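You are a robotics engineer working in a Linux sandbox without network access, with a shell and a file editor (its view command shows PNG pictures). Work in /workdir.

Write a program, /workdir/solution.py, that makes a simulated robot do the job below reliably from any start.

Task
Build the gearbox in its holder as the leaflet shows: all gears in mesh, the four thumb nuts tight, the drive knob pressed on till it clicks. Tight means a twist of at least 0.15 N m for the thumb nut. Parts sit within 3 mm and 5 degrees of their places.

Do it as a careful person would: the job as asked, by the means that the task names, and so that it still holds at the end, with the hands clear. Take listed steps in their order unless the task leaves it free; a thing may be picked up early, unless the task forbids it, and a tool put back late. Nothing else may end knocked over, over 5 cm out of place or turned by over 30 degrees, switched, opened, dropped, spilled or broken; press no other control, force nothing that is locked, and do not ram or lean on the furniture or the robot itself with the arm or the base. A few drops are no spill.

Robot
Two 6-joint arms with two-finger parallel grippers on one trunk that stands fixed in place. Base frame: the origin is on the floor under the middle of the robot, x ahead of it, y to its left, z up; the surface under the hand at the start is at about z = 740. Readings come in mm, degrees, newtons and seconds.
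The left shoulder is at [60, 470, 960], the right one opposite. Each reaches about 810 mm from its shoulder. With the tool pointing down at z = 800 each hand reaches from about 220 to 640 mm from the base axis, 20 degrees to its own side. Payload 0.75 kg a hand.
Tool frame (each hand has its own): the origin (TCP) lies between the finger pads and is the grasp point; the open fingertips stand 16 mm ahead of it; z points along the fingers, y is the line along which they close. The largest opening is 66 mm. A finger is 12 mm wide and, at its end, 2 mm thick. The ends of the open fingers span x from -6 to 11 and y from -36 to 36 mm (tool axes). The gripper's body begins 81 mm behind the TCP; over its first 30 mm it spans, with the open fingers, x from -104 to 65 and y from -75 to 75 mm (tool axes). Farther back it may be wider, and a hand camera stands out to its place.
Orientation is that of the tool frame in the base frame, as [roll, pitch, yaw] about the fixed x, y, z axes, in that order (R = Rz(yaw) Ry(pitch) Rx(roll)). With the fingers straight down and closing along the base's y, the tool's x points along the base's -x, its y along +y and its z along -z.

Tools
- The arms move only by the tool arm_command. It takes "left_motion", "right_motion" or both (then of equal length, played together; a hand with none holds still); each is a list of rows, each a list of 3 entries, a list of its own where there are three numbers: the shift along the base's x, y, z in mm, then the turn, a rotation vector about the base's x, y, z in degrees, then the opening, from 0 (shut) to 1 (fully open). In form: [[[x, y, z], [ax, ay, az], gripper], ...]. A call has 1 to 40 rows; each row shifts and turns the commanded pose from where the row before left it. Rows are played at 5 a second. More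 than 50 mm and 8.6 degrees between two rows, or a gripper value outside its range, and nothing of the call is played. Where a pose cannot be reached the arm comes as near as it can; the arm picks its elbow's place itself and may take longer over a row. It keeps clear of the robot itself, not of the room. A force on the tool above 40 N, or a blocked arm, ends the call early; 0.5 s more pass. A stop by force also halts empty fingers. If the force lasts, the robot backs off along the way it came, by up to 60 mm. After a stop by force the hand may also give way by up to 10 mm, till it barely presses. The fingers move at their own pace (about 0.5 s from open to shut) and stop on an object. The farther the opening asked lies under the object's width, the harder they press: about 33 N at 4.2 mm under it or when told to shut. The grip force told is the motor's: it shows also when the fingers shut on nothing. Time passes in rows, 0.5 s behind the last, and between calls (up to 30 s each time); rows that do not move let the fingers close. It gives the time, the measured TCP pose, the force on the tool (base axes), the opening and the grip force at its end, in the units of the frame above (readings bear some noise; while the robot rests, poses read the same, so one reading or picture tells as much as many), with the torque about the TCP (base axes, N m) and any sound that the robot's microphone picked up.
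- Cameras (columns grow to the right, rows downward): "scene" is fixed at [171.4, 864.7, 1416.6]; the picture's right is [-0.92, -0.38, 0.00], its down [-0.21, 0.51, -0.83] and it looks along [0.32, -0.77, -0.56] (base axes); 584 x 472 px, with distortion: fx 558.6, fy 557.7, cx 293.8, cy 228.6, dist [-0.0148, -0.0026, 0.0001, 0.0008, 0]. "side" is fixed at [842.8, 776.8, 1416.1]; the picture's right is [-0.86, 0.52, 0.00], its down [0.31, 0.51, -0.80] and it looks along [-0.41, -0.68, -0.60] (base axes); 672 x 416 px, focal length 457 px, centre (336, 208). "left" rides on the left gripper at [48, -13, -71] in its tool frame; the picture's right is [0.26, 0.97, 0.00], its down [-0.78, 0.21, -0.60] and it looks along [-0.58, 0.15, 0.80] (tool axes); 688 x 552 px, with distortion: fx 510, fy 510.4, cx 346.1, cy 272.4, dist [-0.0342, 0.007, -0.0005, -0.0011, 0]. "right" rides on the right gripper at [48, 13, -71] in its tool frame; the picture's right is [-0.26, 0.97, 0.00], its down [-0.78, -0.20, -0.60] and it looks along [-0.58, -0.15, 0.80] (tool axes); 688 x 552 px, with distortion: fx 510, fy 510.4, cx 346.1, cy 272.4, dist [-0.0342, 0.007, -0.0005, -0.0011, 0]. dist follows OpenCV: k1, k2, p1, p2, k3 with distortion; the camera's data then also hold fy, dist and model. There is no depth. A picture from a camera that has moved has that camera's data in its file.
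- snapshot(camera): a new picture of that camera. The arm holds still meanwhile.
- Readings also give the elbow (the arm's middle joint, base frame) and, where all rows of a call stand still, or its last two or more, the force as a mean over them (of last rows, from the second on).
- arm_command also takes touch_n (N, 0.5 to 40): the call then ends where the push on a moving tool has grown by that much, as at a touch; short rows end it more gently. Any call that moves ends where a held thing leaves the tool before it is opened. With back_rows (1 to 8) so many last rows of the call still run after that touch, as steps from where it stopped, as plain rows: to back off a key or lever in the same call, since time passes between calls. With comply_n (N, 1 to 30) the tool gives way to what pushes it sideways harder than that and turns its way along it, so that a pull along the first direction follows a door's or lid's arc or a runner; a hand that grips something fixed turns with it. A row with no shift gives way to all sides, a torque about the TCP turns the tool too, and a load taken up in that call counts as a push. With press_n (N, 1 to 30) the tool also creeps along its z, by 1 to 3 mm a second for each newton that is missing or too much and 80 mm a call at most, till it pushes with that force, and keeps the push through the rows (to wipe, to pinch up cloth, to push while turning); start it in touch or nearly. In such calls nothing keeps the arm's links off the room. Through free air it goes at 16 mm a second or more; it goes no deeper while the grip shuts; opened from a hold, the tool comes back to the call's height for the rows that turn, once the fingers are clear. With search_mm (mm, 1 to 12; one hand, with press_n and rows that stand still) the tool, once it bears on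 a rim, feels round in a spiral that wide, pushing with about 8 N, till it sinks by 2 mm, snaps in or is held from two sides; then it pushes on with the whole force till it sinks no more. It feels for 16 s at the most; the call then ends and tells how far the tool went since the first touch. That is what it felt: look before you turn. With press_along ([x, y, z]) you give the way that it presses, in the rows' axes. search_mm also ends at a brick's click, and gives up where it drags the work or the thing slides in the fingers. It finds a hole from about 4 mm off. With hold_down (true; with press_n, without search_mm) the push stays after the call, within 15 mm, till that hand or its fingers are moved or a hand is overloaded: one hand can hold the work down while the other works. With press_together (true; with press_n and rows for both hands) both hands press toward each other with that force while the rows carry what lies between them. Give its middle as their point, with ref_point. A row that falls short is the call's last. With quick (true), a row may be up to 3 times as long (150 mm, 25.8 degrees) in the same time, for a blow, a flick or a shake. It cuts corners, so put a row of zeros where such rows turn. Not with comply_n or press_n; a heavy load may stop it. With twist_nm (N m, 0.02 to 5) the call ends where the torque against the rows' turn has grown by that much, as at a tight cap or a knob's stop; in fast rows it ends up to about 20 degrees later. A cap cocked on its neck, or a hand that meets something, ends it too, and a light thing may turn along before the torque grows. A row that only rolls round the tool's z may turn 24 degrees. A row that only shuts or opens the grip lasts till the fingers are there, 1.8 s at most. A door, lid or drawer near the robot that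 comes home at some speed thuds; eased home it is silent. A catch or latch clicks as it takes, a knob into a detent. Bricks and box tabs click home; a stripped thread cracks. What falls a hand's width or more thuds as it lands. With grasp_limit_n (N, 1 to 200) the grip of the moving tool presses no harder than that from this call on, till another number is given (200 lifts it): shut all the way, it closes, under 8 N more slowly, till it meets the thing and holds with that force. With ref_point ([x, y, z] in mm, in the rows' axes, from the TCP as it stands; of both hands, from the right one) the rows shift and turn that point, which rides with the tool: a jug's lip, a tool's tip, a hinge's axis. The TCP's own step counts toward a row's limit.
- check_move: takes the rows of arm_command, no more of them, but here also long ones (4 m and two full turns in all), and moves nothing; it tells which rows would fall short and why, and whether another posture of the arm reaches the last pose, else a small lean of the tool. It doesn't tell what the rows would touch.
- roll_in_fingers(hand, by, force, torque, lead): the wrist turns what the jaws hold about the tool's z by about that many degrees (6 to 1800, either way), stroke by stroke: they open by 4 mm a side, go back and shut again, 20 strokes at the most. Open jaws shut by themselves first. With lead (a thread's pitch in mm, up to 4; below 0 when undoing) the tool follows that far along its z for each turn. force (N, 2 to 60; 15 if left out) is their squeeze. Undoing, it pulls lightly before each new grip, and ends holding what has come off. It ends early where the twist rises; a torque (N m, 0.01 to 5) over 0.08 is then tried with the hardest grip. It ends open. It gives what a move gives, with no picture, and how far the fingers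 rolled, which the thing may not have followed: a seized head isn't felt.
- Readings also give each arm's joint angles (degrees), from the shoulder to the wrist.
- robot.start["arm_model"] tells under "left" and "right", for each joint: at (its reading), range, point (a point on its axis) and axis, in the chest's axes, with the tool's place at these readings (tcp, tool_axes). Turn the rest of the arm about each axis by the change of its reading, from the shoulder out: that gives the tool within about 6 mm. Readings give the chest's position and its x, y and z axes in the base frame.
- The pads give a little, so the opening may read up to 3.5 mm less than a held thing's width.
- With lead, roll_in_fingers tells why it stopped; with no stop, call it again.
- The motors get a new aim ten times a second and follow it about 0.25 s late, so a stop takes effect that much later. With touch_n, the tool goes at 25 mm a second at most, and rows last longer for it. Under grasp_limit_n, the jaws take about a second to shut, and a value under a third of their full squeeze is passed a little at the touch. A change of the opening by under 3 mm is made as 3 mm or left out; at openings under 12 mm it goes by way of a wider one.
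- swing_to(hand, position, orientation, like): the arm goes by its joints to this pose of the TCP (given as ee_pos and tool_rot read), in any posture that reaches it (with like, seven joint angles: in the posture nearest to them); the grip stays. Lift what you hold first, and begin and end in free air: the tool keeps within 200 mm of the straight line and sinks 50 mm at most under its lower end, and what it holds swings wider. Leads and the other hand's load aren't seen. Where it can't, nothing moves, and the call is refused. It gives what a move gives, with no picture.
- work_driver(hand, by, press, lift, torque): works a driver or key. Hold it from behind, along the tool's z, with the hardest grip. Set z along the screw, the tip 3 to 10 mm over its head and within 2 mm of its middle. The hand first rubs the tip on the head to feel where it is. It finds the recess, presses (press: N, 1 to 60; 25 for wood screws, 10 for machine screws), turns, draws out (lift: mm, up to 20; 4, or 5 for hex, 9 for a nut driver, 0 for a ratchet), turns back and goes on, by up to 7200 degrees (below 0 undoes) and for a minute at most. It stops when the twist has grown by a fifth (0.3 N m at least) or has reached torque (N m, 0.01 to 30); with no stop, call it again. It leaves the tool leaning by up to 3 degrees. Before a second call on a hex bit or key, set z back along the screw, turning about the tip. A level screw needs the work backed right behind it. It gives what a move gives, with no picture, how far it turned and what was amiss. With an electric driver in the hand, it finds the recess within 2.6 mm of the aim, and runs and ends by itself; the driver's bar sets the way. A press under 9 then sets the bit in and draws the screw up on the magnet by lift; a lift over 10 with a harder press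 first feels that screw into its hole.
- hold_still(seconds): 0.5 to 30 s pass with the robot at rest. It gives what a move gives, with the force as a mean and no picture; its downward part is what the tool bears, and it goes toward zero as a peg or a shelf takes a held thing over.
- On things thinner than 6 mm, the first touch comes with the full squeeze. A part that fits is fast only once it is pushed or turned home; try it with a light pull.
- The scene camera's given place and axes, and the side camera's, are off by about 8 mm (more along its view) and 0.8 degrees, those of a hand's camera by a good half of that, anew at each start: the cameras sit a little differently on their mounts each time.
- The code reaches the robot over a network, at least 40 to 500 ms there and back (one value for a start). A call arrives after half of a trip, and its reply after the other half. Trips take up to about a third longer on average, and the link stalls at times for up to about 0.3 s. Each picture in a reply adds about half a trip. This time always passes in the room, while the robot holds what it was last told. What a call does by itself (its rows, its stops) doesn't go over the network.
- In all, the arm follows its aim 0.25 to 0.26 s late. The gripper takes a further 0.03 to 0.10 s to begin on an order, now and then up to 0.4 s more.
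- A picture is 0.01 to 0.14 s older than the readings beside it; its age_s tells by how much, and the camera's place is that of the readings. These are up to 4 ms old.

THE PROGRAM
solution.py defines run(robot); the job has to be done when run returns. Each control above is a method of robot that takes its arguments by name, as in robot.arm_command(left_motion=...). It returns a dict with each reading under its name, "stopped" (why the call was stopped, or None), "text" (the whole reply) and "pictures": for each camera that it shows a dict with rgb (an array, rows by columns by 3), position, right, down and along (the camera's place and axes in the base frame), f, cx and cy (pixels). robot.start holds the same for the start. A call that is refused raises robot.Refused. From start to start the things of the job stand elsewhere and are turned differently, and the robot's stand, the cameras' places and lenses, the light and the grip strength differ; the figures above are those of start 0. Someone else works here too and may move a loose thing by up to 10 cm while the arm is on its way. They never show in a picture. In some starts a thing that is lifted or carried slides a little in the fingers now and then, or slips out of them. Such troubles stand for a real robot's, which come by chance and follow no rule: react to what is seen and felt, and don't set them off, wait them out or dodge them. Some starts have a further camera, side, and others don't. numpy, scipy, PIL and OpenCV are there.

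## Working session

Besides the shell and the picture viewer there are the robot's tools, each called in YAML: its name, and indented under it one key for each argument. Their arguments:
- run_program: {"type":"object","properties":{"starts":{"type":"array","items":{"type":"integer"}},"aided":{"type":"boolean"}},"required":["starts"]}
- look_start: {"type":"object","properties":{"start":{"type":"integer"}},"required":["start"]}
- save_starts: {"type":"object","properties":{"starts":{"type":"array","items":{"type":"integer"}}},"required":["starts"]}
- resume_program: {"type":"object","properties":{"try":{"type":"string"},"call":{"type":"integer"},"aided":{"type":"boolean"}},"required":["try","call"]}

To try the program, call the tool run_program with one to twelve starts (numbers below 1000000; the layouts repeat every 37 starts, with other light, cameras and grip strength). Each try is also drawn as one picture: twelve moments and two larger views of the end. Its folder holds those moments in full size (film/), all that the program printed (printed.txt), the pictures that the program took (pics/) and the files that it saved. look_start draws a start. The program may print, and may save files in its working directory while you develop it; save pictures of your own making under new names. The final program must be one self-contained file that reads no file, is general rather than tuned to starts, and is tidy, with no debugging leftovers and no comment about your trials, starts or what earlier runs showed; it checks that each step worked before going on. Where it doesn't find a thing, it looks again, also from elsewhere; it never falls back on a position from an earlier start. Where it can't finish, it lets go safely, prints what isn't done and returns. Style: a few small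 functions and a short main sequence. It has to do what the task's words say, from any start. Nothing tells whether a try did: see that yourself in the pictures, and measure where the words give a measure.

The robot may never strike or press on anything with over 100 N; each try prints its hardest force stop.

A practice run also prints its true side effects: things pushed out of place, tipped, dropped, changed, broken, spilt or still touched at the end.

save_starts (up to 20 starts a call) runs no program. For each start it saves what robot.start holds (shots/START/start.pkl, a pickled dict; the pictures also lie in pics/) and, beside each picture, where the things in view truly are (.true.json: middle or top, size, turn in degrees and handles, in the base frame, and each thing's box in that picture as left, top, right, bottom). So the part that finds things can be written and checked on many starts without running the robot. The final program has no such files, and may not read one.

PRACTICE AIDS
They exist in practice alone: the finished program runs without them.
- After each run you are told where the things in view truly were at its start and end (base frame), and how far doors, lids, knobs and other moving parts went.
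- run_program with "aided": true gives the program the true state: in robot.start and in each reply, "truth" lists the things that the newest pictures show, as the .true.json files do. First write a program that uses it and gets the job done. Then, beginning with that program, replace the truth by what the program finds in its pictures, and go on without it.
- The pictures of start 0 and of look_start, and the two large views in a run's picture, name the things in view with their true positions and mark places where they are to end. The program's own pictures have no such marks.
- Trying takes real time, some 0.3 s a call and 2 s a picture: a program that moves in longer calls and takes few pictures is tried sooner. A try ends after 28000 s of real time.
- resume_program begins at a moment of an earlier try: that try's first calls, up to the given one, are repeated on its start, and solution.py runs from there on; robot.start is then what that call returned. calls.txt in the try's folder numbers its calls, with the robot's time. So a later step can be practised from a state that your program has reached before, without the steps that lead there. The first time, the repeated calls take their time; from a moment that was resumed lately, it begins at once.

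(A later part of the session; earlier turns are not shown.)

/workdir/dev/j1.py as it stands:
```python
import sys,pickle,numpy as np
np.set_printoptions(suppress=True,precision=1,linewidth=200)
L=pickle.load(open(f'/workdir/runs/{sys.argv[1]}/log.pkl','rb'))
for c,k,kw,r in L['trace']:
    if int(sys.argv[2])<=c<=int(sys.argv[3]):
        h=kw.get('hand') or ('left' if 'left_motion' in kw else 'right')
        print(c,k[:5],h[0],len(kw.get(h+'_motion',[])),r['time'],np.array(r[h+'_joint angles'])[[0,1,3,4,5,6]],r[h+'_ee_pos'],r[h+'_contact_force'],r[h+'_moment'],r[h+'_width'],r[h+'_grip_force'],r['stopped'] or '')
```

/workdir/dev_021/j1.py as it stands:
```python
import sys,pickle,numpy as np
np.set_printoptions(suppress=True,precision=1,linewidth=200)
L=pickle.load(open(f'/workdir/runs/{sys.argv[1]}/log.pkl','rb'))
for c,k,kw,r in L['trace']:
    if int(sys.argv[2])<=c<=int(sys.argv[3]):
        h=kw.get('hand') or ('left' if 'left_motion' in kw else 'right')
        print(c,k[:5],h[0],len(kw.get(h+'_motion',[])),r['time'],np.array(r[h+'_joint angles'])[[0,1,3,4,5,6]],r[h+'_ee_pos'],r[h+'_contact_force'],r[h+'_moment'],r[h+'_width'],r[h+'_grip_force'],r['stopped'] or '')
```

View /workdir/runs/025_start26/film.png

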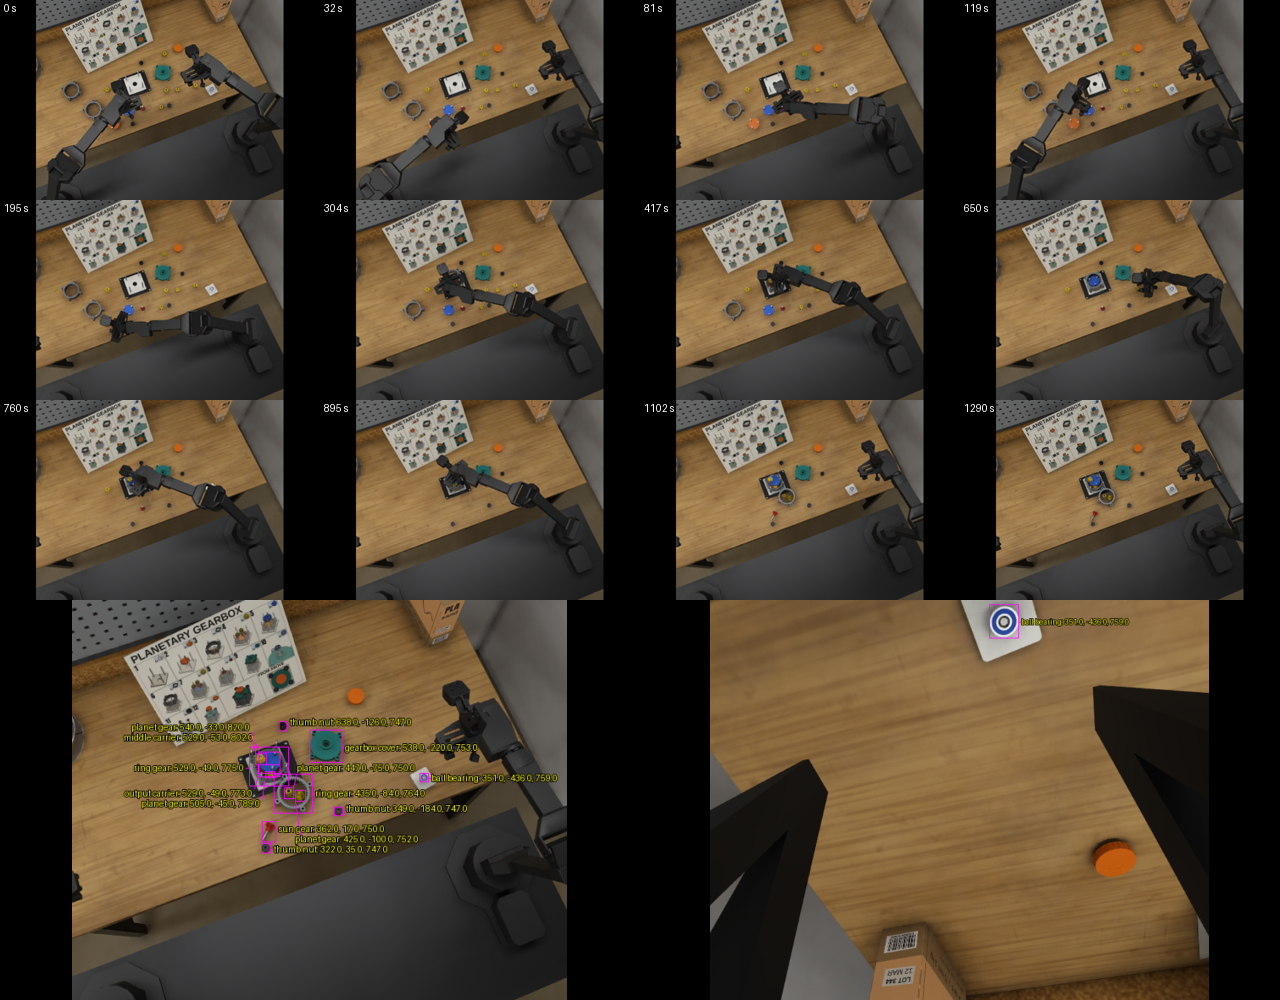

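```bash
cd /workdir; sed -n '328,340p;535,700p' runs/025_start26/log.txt | cut -c1-170
```

```text
   move [-0.05 -0.21  0.06  0.11 -0.1   0.1 ] [-1. -1.  1. -0.  1. -1.] [-0.14 -0.12  0.69] F 0.9
   move [-0.2   0.05 -0.18  0.01 -0.03 -0.19] [-1.  1. -1.  0. -1. -1.] [1.07 1.18 0.36] F 1.4
  [pic 70 call 285 t 534]
  see ring gear [-0.41  0.12  0.19  0.03 -0.07  0.05] share 0.94 seen 0.98
  grip left merit -3.5 lean 0 swing -11 [475.01 203.82 740.32]
   move [-0.03  0.02  0.13  0.09 -0.12 -0.13] [-1.  1. -1.  0.  1.  1.] [-0.46  0.11 -0.78] F 1.9
   move [ 0.12 -0.   -0.02  0.02 -0.23 -0.24] [-0.  1.  0.  0. -1. -0.] [0.99 0.03 0.12] F 2.8
   line [ 0.91 -0.22] [-0.13 -0.2   0.2 ] h 7.1 F 2.8
  at pick [ 0.2   0.16 -0.58  0.02  0.06  0.2 ] F 2.6
ring gear: the fingers do not close on it
== setback 1: call 290 t 543 cpu 67 real 813
   move [-0.01  0.1  -0.01 -0.24  0.09 -0.04] [-0. -1.  1.  0.  1. -1.] [-0.52  1.48 -0.69] F -2.5
  [pic 71 call 292 t 545]
== planet gear 6: call 446 t 837 cpu 97 real 1316
   move [ 0.1   0.01  0.19  0.13 -0.24 -0.14] [ 1. -1.  1. -0. -1.  0.] [-0.32 -0.74 -0.99] F -0.7
  [pic 97 call 448 t 842]
  see sun gear [-0.07 -0.41  0.11 -0.01 -0.02 -0.14] share 0.86 seen 1.00
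  grip right merit -5.9 lean 20 swing 3 [387.36 -47.47 739.97]
   move [ 0.08 -0.01  0.13 -0.12 -0.06  0.2 ] [-1.  1.  1.  1. -1. -1.] [-0.7  -0.52 -0.33] F 3.1
   move [ 0.08  0.02  0.16 -0.54 -0.35  0.68] [ 0.  1.  1.  0. -1. -0.] [-0.2   0.28 -0.58] F 3.4
   line [ 0.24 -0.35] [ 0.05 -0.29 -0.24] h 7.6 F 3.4
  at pick [-1.13  0.72 -0.98 -0.38 -0.15 -0.16] F 3.1
   move [ 0.15  0.1   0.05 -0.2   0.    0.27] [-0. -1. -0. -0.  1.  0.] [-1.    0.43 -0.98] F -5.4
  [pic 98 call 454 t 853]
  in hand [ 0.06  0.39 -0.4  -0.23 -0.3   0.27] share 0.78 7 width 6.7
   move [-0.25  0.25 -0.6   0.09  0.39 -0.23] [ 0.  1.  1. -1. -1.  1.] [0.96 0.66 0.27] F 3.0
  [pic 99 call 457 t 858]
  in hand [-0.01  0.01 -0.01  0.16  0.03 -0.02] share 0.78 7 width 6.7
  casing [-0.47  0.03  0.75  0.03 -0.02  0.26] share 0.72 232
  core [ 0.45 -0.3   0.01 -0.02  0.05 -1.57] [  -0.94   -0.47   18.61    0.04    0.05 -126.85] share 0.79 97
   move [ 0.02 -0.13  0.07  0.02  0.33  0.08] [ 0.  1. -0. -1. -0.  1.] [-0.91  0.02  0.95] F 1.0
   line [-1.52  0.23] [-0.18  0.26 -0.08] h 6.4 F 1.0
   line [0.69 0.08] [ 0.1  -0.21  0.23] h 6.1 F -0.9
   line [-0.29  0.55] [ 0.06 -0.05  0.28] h 7.5 F -2.3
   line [-0.38 -0.43] [ 0.16  0.01 -0.4 ] h 7.8 F -3.5
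   sink 6.8 [ 0.47  1.9  22.54  0.27 -0.24  0.39] F 2.7 
   sink 4.5 [ 0.82  2.63 20.54  0.42 -0.31  0.41] F 3.3 
   sink 3.4 [ 0.93  2.93 20.24  0.47 -0.33  0.41] F 3.8 
   spiral 1.6 [-0.07 -0.3  12.13 -0.5   0.    0.32] F 2.0
  [pic 100 call 466 t 873]
  in hand [-0.24  0.09  0.21  0.13 -0.39  0.17] share 0.79 7 width 6.7
   line [ 0.44 -0.11] [ 0.2  -0.   -0.54] h 0.7 F 2.0
   line [ 0.33 -0.3 ] [ 0.09 -0.04 -0.29] h 6.9 F -2.7
   sink 5.9 [-0.4   0.74 11.94  0.13  0.01  0.28] F 2.4 
   sink 3.8 [-0.18  1.36 11.84  0.24 -0.04  0.29] F 4.7 
   spiral 1.6 [ 1.08  0.72 11.44  0.11 -0.15  0.33] F 4.0
   spiral 2.2 [ 1.8   1.2  10.82  0.09 -0.37  0.11] F 4.6
   spiral 2.8 [ 1.18  1.06 10.43 -0.1  -0.33  0.44] F 4.4
  stuck at 11.2
   move [ 0.14 -0.14  0.33  0.17 -0.03 -0.03] [-0. -1. -1.  0.  1. -0.] [-1.09 -0.18 -0.08] F -4.0
  [pic 101 call 474 t 897]
  in hand [ 0.06  0.02  0.61  0.06 -3.17  5.28] share 0.80 7 width 6.7
  casing [-0.78 -0.78  0.3   0.   -0.03 -0.02] share 0.70 231
  core [-0.47 -0.21 -0.41 -0.01  0.01  1.85] [  -0.83    0.03   18.19    0.      0.02 -125.  ] share 0.87 99
   move [ 0.11 -0.21 -0.04 -0.17 -0.    0.28] [-0.  1. -1.  1.  1. -1.] [ 1.08 -0.74  2.35] F -1.5
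   line [0.15 0.59] [-0.05 -0.08 -0.14] h 4.4 F -1.5
   line [ 0.08 -0.27] [ 0.02 -0.15 -0.23] h 5.5 F -1.5
   sink 4.5 [-0.49 -0.46 17.52 -0.21  0.2   0.26] F -1.6 
   line [ 1.95 -0.24] [ 0.49 -0.67 -0.26] h 5.9 F -1.6
   line [0.54 0.05] [ 0.49 -0.35 -0.83] h 7.3 F -0.7
   line [-0.31 -0.53] [ 0.1  -0.32 -0.24] h 6.5 F 1.3
   line [-0.51 -0.08] [ 0.28 -0.1  -1.12] h 6.6 F 0.8
   line [1.28 0.24] [ 0.55 -0.47 -0.63] h 7.3 F -2.4
   line [-0.89 -0.35] [-0.03 -0.32  0.23] h 8.1 F -0.5
   line [0.22 0.  ] [ 0.46 -0.37 -0.83] h 9.3 F -0.8
   sink 8.3 [ 0.41  0.3  12.33 -0.35  0.03  0.82] F 1.0 
   sink 4.2 [ 0.93  1.35 12.13 -0.17 -0.07  0.82] F 2.6 
   spiral 1.6 [ 1.39  2.13 11.74  0.11  0.06  0.25] F 4.5
   spiral 2.2 [ 1.99 -0.07 11.24 -0.3   0.23  0.25] F 5.9
   spiral 2.8 [ 2.98  1.05 10.33 -0.08  0.06 -0.16] F 10.0
  [pic 102 call 489 t 931]
  in hand [-0.35 -0.05  1.14  0.23 -3.5  -4.12] share 0.81 7 width 6.7
  stuck at 11.8
   move [ 0.15  0.06  0.32  0.   -0.16 -0.1 ] [-0. -0. -1.  0.  1. -0.] [-1.41 -0.3  -2.27] F -4.2
  [pic 103 call 491 t 934]
  in hand [-0.06  0.02  0.08 -0.02  0.01  0.04] share 0.80 7 width 6.7
  casing [-0.84 -0.66  0.46 -0.01  0.    0.  ] share 0.66 238
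  core [-0.1   0.23 -0.18 -0.03  0.02  3.02] [  -0.59   -0.01   18.42   -0.      0.04 -121.98] share 0.89 111
   move [ 0.08 -0.08 -0.31 -0.11  0.15  0.1 ] [-1.  1. -1.  1.  1. -1.] [ 1.25 -0.31  2.37] F -1.3
   line [0.19 0.43] [-0.07 -0.05 -0.01] h 4.4 F -1.3
   sink 3.4 [ 0.01 -0.41 18.34  0.01  0.27  0.04] F 1.2 
   sink 2.5 [-0.8  -0.78 11.66 -0.16  0.5  -0.03] F 5.1 
   line [1.13 0.06] [ 0.16 -0.5   0.03] h 0.1 F 5.1
   line [0.28 0.26] [-0.05 -0.22  0.07] h 14.4 F -3.1
   sink 13.4 [-0.17 -0.53 12.14  0.27  0.11 -0.18] F 0.2 
   sink 4.0 [ 0.3  -0.07 11.64  0.35  0.04 -0.19] F 7.8 
   spiral 1.6 [-0.47 -0.46 11.05  0.23  0.25  0.03] F 1.7
   spiral 2.2 [ 0.61 -0.82  9.26  0.3   0.15  0.1 ] F 6.7
  [pic 104 call 500 t 955]
  in hand [-0.6   0.1   1.52 -0.24 -3.72  4.33] share 0.79 7 width 6.7
   spiral 2.8 [-1.81 -0.98  3.91  3.1  -0.44  0.54] F 1.7
  [pic 105 call 502 t 962]
  in hand [-0.26  0.08  0.6   0.09 -1.49  3.33] share 0.79 7 width 6.7
   sink 3.0 [-4.67 -4.32  2.46  0.43 -0.65  0.04] F 1.1 g
  stuck at 2.9
   move [ 0.13  1.72 -3.26 -0.25  1.97  0.08] [-0. -1.  0.  0.  1.  0.] [ 3.59  1.3  -0.86] F -4.2
  [pic 106 call 505 t 968]
  in hand [ 0.13  0.    0.11 -0.38 -1.61 -0.15] share 0.73 7 width 6.7
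  casing [ 0.15 -0.52 -0.62 -0.   -0.01  0.06] share 0.21 356
  core [ 0.19 -0.18  0.12  0.01  0.    0.09] [  -0.84   -0.08   18.72    0.01   -0.01 -121.89] share 0.22 156
sun gear: it lies badly in the fingers
== setback 2: call 505 t 968 cpu 107 real 1767
   move [-0.09 -0.27  0.03 -0.02 -0.03  0.02] [ 1.  1.  1.  0. -1. -0.] [0.81 0.67 1.76] F 3.7
   sink 4.5 [ 0.35  0.43  4.89 -0.07 -0.03  0.14] F 2.6 g
   sink 4.5 [ 0.34  0.45  1.29  0.11 -0.1   0.12] F 7.9 g
   sink 2.5 [ 0.58  0.93  1.29  0.22 -0.13  0.14] F 9.7 g
   spiral 1.6 [ 0.75  0.65  1.2   0.13 -0.1   0.15] F 6.3
   spiral 2.2 [ 1.44  0.66  0.98  0.04 -0.34  0.44] F 6.8
   move [-0.21  0.3  -0.37 -0.1   0.34 -0.09] [ 1.  1.  1.  0. -1. -0.] [ 0.81  1.55 -0.31] F 3.6
  [pic 107 call 517 t 996]
  see sun gear [ 5.95 11.33  0.1  -0.02 -0.02 -2.78] share 0.25 seen 1.00
sun gear: it is not where it was
== setback 3: call 517 t 996 cpu 108 real 1820
   move [-0.05 -0.19  0.15  0.21  0.11 -0.15] [ 1. -1.  1. -0.  1.  1.] [-1.13  0.15  0.38] F -1.6
  [pic 108 call 519 t 998]
   move [-0.06 -0.19 -0.08  0.09  0.06 -0.17] [-1.  1. -1. -0. -1. -1.] [0.64 0.12 1.63] F 1.1
  [pic 109 call 521 t 1001]
  see sun gear [ 0.01  0.03 -0.15 -0.   -0.    0.31] share 0.82 seen 1.00
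  grip right merit -6.1 lean 20 swing 26 [ 340.99 -124.03  739.76]
   move [-0.04 -0.13  0.01 -0.1  -0.12 -0.21] [-1.  1. -0.  1. -1. -1.] [0.57 0.87 0.89] F 1.1
   move [ 0.11 -0.07  0.09  0.03  0.13 -0.1 ] [-0.  1.  1.  1. -1. -1.] [-0.69 -0.38  0.29] F 2.3
   line [-0.92 -0.04] [-0.07  0.11  0.07] h 7.0 F 2.3
  at pick [-1.45 -0.28 -0.2   0.14 -0.33  0.05] F 3.1
   move [ 0.15 -0.04  0.11 -0.08 -0.1   0.11] [-0. -1. -0. -1.  1.  1.] [-0.45 -0.05 -0.03] F -4.0
  [pic 110 call 527 t 1012]
  in hand [-0.05  0.36 -0.17 -0.41 -0.26 -0.22] share 0.70 15 width 6.3
   move [-0.23 -0.06 -0.15 -0.28  0.28  0.48] [ 0.  1.  1.  0. -1. -0.] [0.26 1.46 1.34] F 2.4
  [pic 111 call 530 t 1017]
  in hand [-0.06  0.   -0.08  0.24  0.15 -0.08] share 0.75 7 width 6.3
  casing [ 0.19  0.01 -0.17 -0.02  0.   -0.39] share 0.19 223
  core [ 0.88  0.18  0.15 -0.01  0.04 -0.53] [  -0.9    -0.86   18.75    0.03    0.03 -122.51] share 0.29 86
   move [ 0.08  1.23  0.02  0.33  0.25 -0.33] [-0. -0.  1. -0. -1.  0.] [-0.37 -0.31  1.05] F 3.3
   line [-1.03  0.49] [0.   0.31 0.19] h 6.2 F 3.3
   line [-0.27  0.53] [-0.03 -0.08  1.19] h 7.1 F 1.0
   line [-1.52 -1.22] [0.04 0.38 0.31] h 7.1 F -0.4
   line [0.27 1.57] [0.39 0.14 0.49] h 6.9 F -0.7
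   line [ 0.12 -0.34] [0.36 0.16 0.78] h 7.0 F -0.8
   sink 6.0 [ 1.19  2.33 26.43  0.42 -0.71 -0.83] F 4.1 
   sink 6.0 [ 1.61  3.75 26.14  0.7  -0.77 -0.86] F 6.0 
   spiral 1.6 [-0.41 -1.77 20.13 -0.82 -0.16  0.11] F 1.2
  [pic 112 call 539 t 1033]
  in hand [ 0.07 -0.1   0.32  0.2  -3.56 -4.84] share 0.79 7 width 6.7
   sink 3.3 [ 0.72  0.57 17.4   1.99 -2.27 -4.59] F 2.8 
   line [0.41 0.17] [-1.28  2.15  4.59] h 5.8 F 2.8
   line [-0.98  0.17] [-0.42  0.91  1.36] h 5.9 F 1.1
   line [-0.5   0.22] [-0.36  0.8   1.36] h 6.0 F 1.6
   line [0.21 0.18] [-0.17  0.64  1.35] h 6.9 F 0.9
   sink 5.9 [ 1.34  2.01 17.48  0.95 -1.07 -1.34] F 6.5 
   sink 4.5 [ 1.97  2.5  17.49  0.91 -1.05 -1.34] F 5.4 
   spiral 1.6 [ 2.37 -0.25 16.29  0.33 -1.05 -0.07] F 5.5
  [pic 113 call 547 t 1047]
  in hand [ 0.08 -0.05  0.33  0.33 -4.4  -3.53] share 0.76 7 width 6.7
   sink 4.5 [ 3.58  2.17 16.96  4.08 -3.21 -3.19] F 6.1 
   spiral 2.2 [ 3.14 -1.96 14.83  2.85 -3.37  0.03] F 6.6
  [pic 114 call 550 t 1055]
  in hand [ 0.18 -0.07  0.57 -0.16 -6.43 -3.08] share 0.81 8 width 6.3
  stuck at 15.8
   move [ 0.12 -0.14  0.1   0.01  0.1  -0.21] [-0. -0. -1. -0.  1.  0.] [-0.38  0.59  0.94] F -4.7
  [pic 115 call 552 t 1059]
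  in hand [ 0.05 -0.02 -0.07 -0.02 -0.06  0.02] share 0.84 0 width 6.3
  casing [ 0.81  0.09  0.53 -0.01  0.01 -0.16] share 0.19 259
  core [ 0.93  0.63  0.28 -0.02  0.03 -1.98] [  -0.55   -1.14   18.88    0.02    0.04 -123.96] share 0.28 101
sun gear: it lies badly in the fingers
== setback 4: call 552 t 1059 cpu 116 real 1987
   move [-0.16  1.64  0.32 -0.11  0.13  0.3 ] [ 1.  1.  1.  0. -1. -0.] [ -8.16   1.97 -16.93] F 18.6
   sink 6.0 [ 0.67  4.83 29.74  1.06 -0.4   0.46] F 8.4 g
   spiral 1.6 [-0.03  1.65 29.38  0.35 -0.    0.23] F 8.8
   spiral 2.2 [-0.11  1.09 29.3   0.27  0.2   0.36] F 7.1
   spiral 2.8 [ 0.17  1.53 29.11  0.36  0.27  0.27] F 9.2
   move [-0.03 -0.05  0.04  0.31 -0.07 -0.19] [ 1. -1.  1. -0.  0.  1.] [ 0.08 -0.69  0.22] F -2.4
  [pic 116 call 562 t 1088]
  see sun gear [12.48  2.9   0.2  -0.01 -0.05 -7.1 ] share 0.31 seen 1.00
sun gear: it is not where it was
== setback 5: call 562 t 1088 cpu 118 real 2072
   move [-0.11  0.11 -0.35  0.18  0.03 -0.11] [ 1. -1.  1.  0.  0.  1.] [1.   0.23 0.78] F -2.1
  [pic 117 call 564 t 1091]
   move [-0.05  0.06 -0.14 -0.07  0.3  -0.05] [-1. -1.  1.  0.  1. -1.] [-0.64  0.28  0.22] F -0.3
  [pic 118 call 566 t 1094]
   move [ 0.05 -0.17 -0.18 -0.   -0.06  0.  ] [ 1.  1. -1.  0.  1.  1.] [ 0.22 -1.33  2.26] F -2.0
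```

```bash
cd /workdir/dev; cat v8.py; python3 v8.py 025_start26 "[93,96,99,101,103,104,105,106,111]" 70; python3 j1.py 025_start26 458 506 | cut -c1-190
```

```text
from tools import *
from cell import *
import sys
sel=list(eval(sys.argv[2])); c,V,D=load(sys.argv[1],sel)
ims=[];lab=[]; pad=int(sys.argv[3]) if len(sys.argv)>3 else 70
for i in sel:
    v=V[i]; F=[(shape_of(s),T) for s,T in v.log.get('fits',[])]
    if len(sys.argv)>4: F=F[:int(sys.argv[4])]
    ims.append(draw(v,F,3,pad=pad,others=[v.fingers]) if F else show(v)); lab.append(f"{i} {v.tag} c{v.log['call']}")
n=len(ims); cols=1 if n==1 else 2 if n<=4 else 3 if n<=9 else 4
montage(ims,'a',cols,(1400//cols,1120//cols) if n>1 else (900,720),lab)
458 arm_c r 4 860.6 [43.1 49.4 49.  -4.5 61.1 13.4] [531.4, -47.0, 880.0] [-3.6, -3.4, 1.0] [-0.13, 0.22, 0.04] 6.7 29.6 
459 arm_c r 3 861.9 [43.1 49.4 48.9 -4.5 61.8 13.7] [530.1, -48.2, 879.7] [2.3, 2.5, -0.9] [-0.13, 0.18, -0.02] 6.7 30.1 
460 arm_c r 3 863.3 [43.1 49.4 48.7 -4.6 61.7 13.8] [531.1, -47.8, 881.1] [-6.9, -6.4, -2.3] [0.13, -0.18, 0.04] 6.7 29.9 
461 arm_c r 3 864.6 [43.2 49.3 48.7 -4.5 61.8 13.1] [530.5, -46.9, 881.4] [-5.3, -4.9, -3.5] [0.15, -0.12, 0.03] 6.7 29.8 
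462 arm_c r 4 866.1 [43.2 49.9 48.7 -4.5 61.5 13.1] [530.8, -46.9, 875.5] [0.5, 1.2, 2.7] [-0.21, 0.14, -0.04] 6.7 29.9 
463 arm_c r 3 867.5 [43.2 50.1 48.8 -4.5 61.  13.1] [531.3, -46.5, 873.5] [-2.1, -0.9, 3.3] [-0.16, 0.11, -0.01] 6.7 29.8 
464 arm_c r 3 868.8 [43.2 50.1 48.8 -4.5 60.9 13.1] [531.5, -46.3, 873.2] [-4.6, -2.8, 3.8] [-0.14, 0.11, 0.04] 6.7 28.9 
465 arm_c r 18 873.1 [43.2 50.7 49.  -4.6 61.2 13.2] [529.8, -48.1, 865.1] [2.9, 1.2, 2.0] [-0.16, 0.15, -0.04] 6.7 29.7 
467 arm_c r 3 875.8 [43.2 50.2 49.  -4.6 61.1 13.4] [530.4, -47.4, 871.3] [5.8, 4.9, -2.7] [-0.07, 0.11, -0.03] 6.7 29.8 
468 arm_c r 4 877.4 [43.2 50.8 48.9 -4.5 60.9 13.4] [530.0, -47.4, 864.7] [-10.7, -8.8, 2.4] [0.2, -0.07, -0.02] 6.7 30.4 
469 arm_c r 3 878.7 [43.2 50.9 48.9 -4.5 60.8 13.4] [530.4, -47.0, 864.6] [-3.1, -2.9, 4.7] [-0.16, 0.22, -0.04] 6.7 30.0 
470 arm_c r 18 883.0 [43.1 50.9 48.8 -4.6 60.9 13.3] [531.2, -48.0, 864.2] [-5.0, -3.9, 4.0] [-0.13, 0.09, -0.05] 6.7 30.1 
471 arm_c r 26 889.0 [43.2 51.1 48.6 -4.9 60.9 13.7] [531.9, -47.8, 863.6] [-6.3, -6.4, 4.6] [-0.04, -0.08, -0.03] 6.7 30.3 
472 arm_c r 26 895.0 [43.2 51.2 48.4 -4.9 61.2 13.3] [531.4, -47.5, 863.2] [-4.1, -4.3, 4.4] [-0.04, 0.0, -0.05] 6.7 30.0 
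473 arm_c r 7 897.1 [43.2 50.4 45.6 -4.9 64.7 13.1] [532.4, -47.2, 886.6] [0.2, -0.2, -4.0] [0.18, -0.13, 0.0] 6.7 29.6 
475 arm_c r 4 900.1 [42.8 53.6 40.6 -3.2 69.3 10.6] [531.7, -47.8, 876.7] [-11.7, -11.5, -1.5] [0.11, -0.19, 0.04] 6.7 30.0 
476 arm_c r 3 901.4 [42.9 53.7 40.2 -3.2 69.5 10.6] [531.3, -47.0, 877.8] [-3.7, -4.6, -1.5] [0.05, -0.03, 0.04] 6.7 29.8 
477 arm_c r 3 902.8 [42.9 54.4 40.5 -3.2 69.2 10.6] [530.5, -47.8, 869.2] [-12.1, -11.2, -1.6] [0.13, -0.18, -0.03] 6.7 29.5 
478 arm_c r 3 904.1 [42.9 54.4 40.3 -3.3 69.1 10. ] [531.6, -46.9, 870.6] [-3.7, -2.3, -0.7] [-0.15, 0.19, -0.06] 6.7 30.1 
479 arm_c r 3 905.6 [42.9 54.4 40.5 -3.2 68.7 10.6] [531.7, -46.3, 869.8] [8.0, 7.4, 1.3] [-0.1, 0.15, -0.03] 6.7 29.9 
480 arm_c r 3 906.9 [42.9 54.3 40.6 -3.2 68.6  9.7] [532.0, -46.3, 869.9] [7.7, 8.2, 0.8] [-0.12, 0.17, -0.06] 6.7 30.1 
481 arm_c r 3 908.3 [42.9 54.3 40.4 -3.3 69.2 10.2] [531.3, -47.5, 870.6] [-7.3, -6.7, -2.4] [0.0, 0.04, 0.0] 6.7 29.6 
482 arm_c r 3 909.6 [42.9 54.3 40.3 -3.2 68.7 11.1] [532.4, -46.0, 871.4] [2.0, 1.5, -0.5] [0.03, 0.07, 0.03] 6.7 30.2 
483 arm_c r 3 911.0 [42.9 54.3 40.1 -3.2 69.2 10. ] [532.0, -46.5, 872.6] [-1.6, -0.2, -0.8] [-0.04, 0.01, 0.0] 6.7 29.7 
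484 arm_c r 5 912.7 [42.9 55.  40.3 -3.3 68.9 10. ] [531.5, -47.2, 864.0] [-11.6, -10.7, 1.0] [0.09, -0.17, 0.02] 6.7 29.8 
485 arm_c r 3 914.1 [42.8 55.1 40.1 -3.3 68.7 10. ] [532.2, -46.5, 863.8] [-11.0, -9.9, 2.6] [0.25, -0.15, 0.01] 6.7 29.5 
486 arm_c r 18 918.4 [42.8 55.2 40.  -3.2 68.5 10.6] [532.9, -46.2, 863.4] [-1.3, -2.1, 4.5] [0.1, -0.15, -0.04] 6.7 29.6 
487 arm_c r 26 924.4 [42.7 55.3 39.9 -3.2 69.  10.4] [533.0, -48.2, 862.9] [-2.5, -2.1, 5.9] [-0.22, 0.08, -0.07] 6.7 30.1 
488 arm_c r 26 930.6 [42.7 55.4 39.8 -3.4 68.7 10.9] [534.1, -47.6, 862.0] [5.5, 2.4, 10.0] [-0.13, 0.13, -0.09] 6.7 30.0 
490 arm_c r 7 933.9 [42.7 54.8 36.3 -3.4 72.6 10.6] [534.9, -47.5, 886.9] [-1.7, -1.3, -4.2] [0.2, -0.11, 0.02] 6.7 29.6 
492 arm_c r 7 937.5 [ 40.9  60.5  26.9   3.   80.  -16.1] [531.9, -47.0, 875.2] [-13.6, -11.2, -1.3] [0.15, -0.19, -0.01] 6.7 30.2 
493 arm_c r 3 938.8 [ 40.9  61.4  26.3   3.1  80.3 -16.1] [531.5, -47.3, 868.5] [-0.5, -1.0, 1.2] [-0.1, 0.03, 0.0] 6.7 30.0 
494 arm_c r 3 940.1 [ 40.9  61.4  27.4   3.1  79.5 -16.1] [530.9, -47.5, 861.8] [5.8, 4.5, 5.1] [-0.09, 0.16, 0.01] 6.7 29.9 
495 arm_c r 3 941.5 [ 40.9  59.6  28.4   3.1  78.6 -16.1] [532.9, -46.0, 876.2] [-3.0, -2.8, -3.1] [0.12, -0.18, 0.02] 6.7 29.9 
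496 arm_c r 7 943.6 [ 40.9  60.3  29.6   3.2  77.8 -16.1] [531.2, -47.6, 862.3] [-12.6, -11.0, 0.2] [0.2, -0.1, -0.03] 6.7 30.2 
497 arm_c r 3 945.0 [ 40.9  60.4  29.5   3.2  77.7 -16.1] [531.6, -47.2, 861.8] [2.4, 2.4, 7.8] [-0.23, 0.11, -0.06] 6.7 30.4 
498 arm_c r 18 949.3 [ 40.9  60.6  29.3   3.3  78.  -16.3] [531.0, -47.5, 861.2] [-11.0, -10.9, 1.7] [0.09, -0.24, -0.01] 6.7 29.7 
499 arm_c r 26 955.2 [ 40.8  60.6  29.5   3.3  77.6 -16.5] [532.0, -47.9, 859.4] [-2.1, -3.9, 6.7] [-0.01, -0.11, -0.07] 6.7 29.6 
501 arm_c r 26 962.4 [ 40.8  61.5  28.9   3.4  78.4 -12.5] [530.0, -49.3, 852.5] [2.3, 3.1, 1.7] [-0.18, 0.09, 0.01] 6.7 29.7 
503 arm_c r 3 965.1 [41.9 68.4 15.2  0.  88.1 -7.1] [526.9, -50.2, 850.6] [-3.1, -3.1, 1.1] [0.28, -0.25, 0.03] 6.7 30.0 
504 arm_c r 9 967.7 [42.  65.9 14.3  0.1 91.1 -7.1] [523.6, -52.3, 882.1] [5.6, 5.3, -4.2] [0.0, -0.06, -0.02] 6.7 29.7 
506 arm_c r 3 970.8 [42.  63.8 13.9  0.1 94.  -7.1] [519.1, -56.7, 906.0] [3.1, 2.9, -4.7] [0.22, -0.27, 0.0] 6.7 30.2 
```

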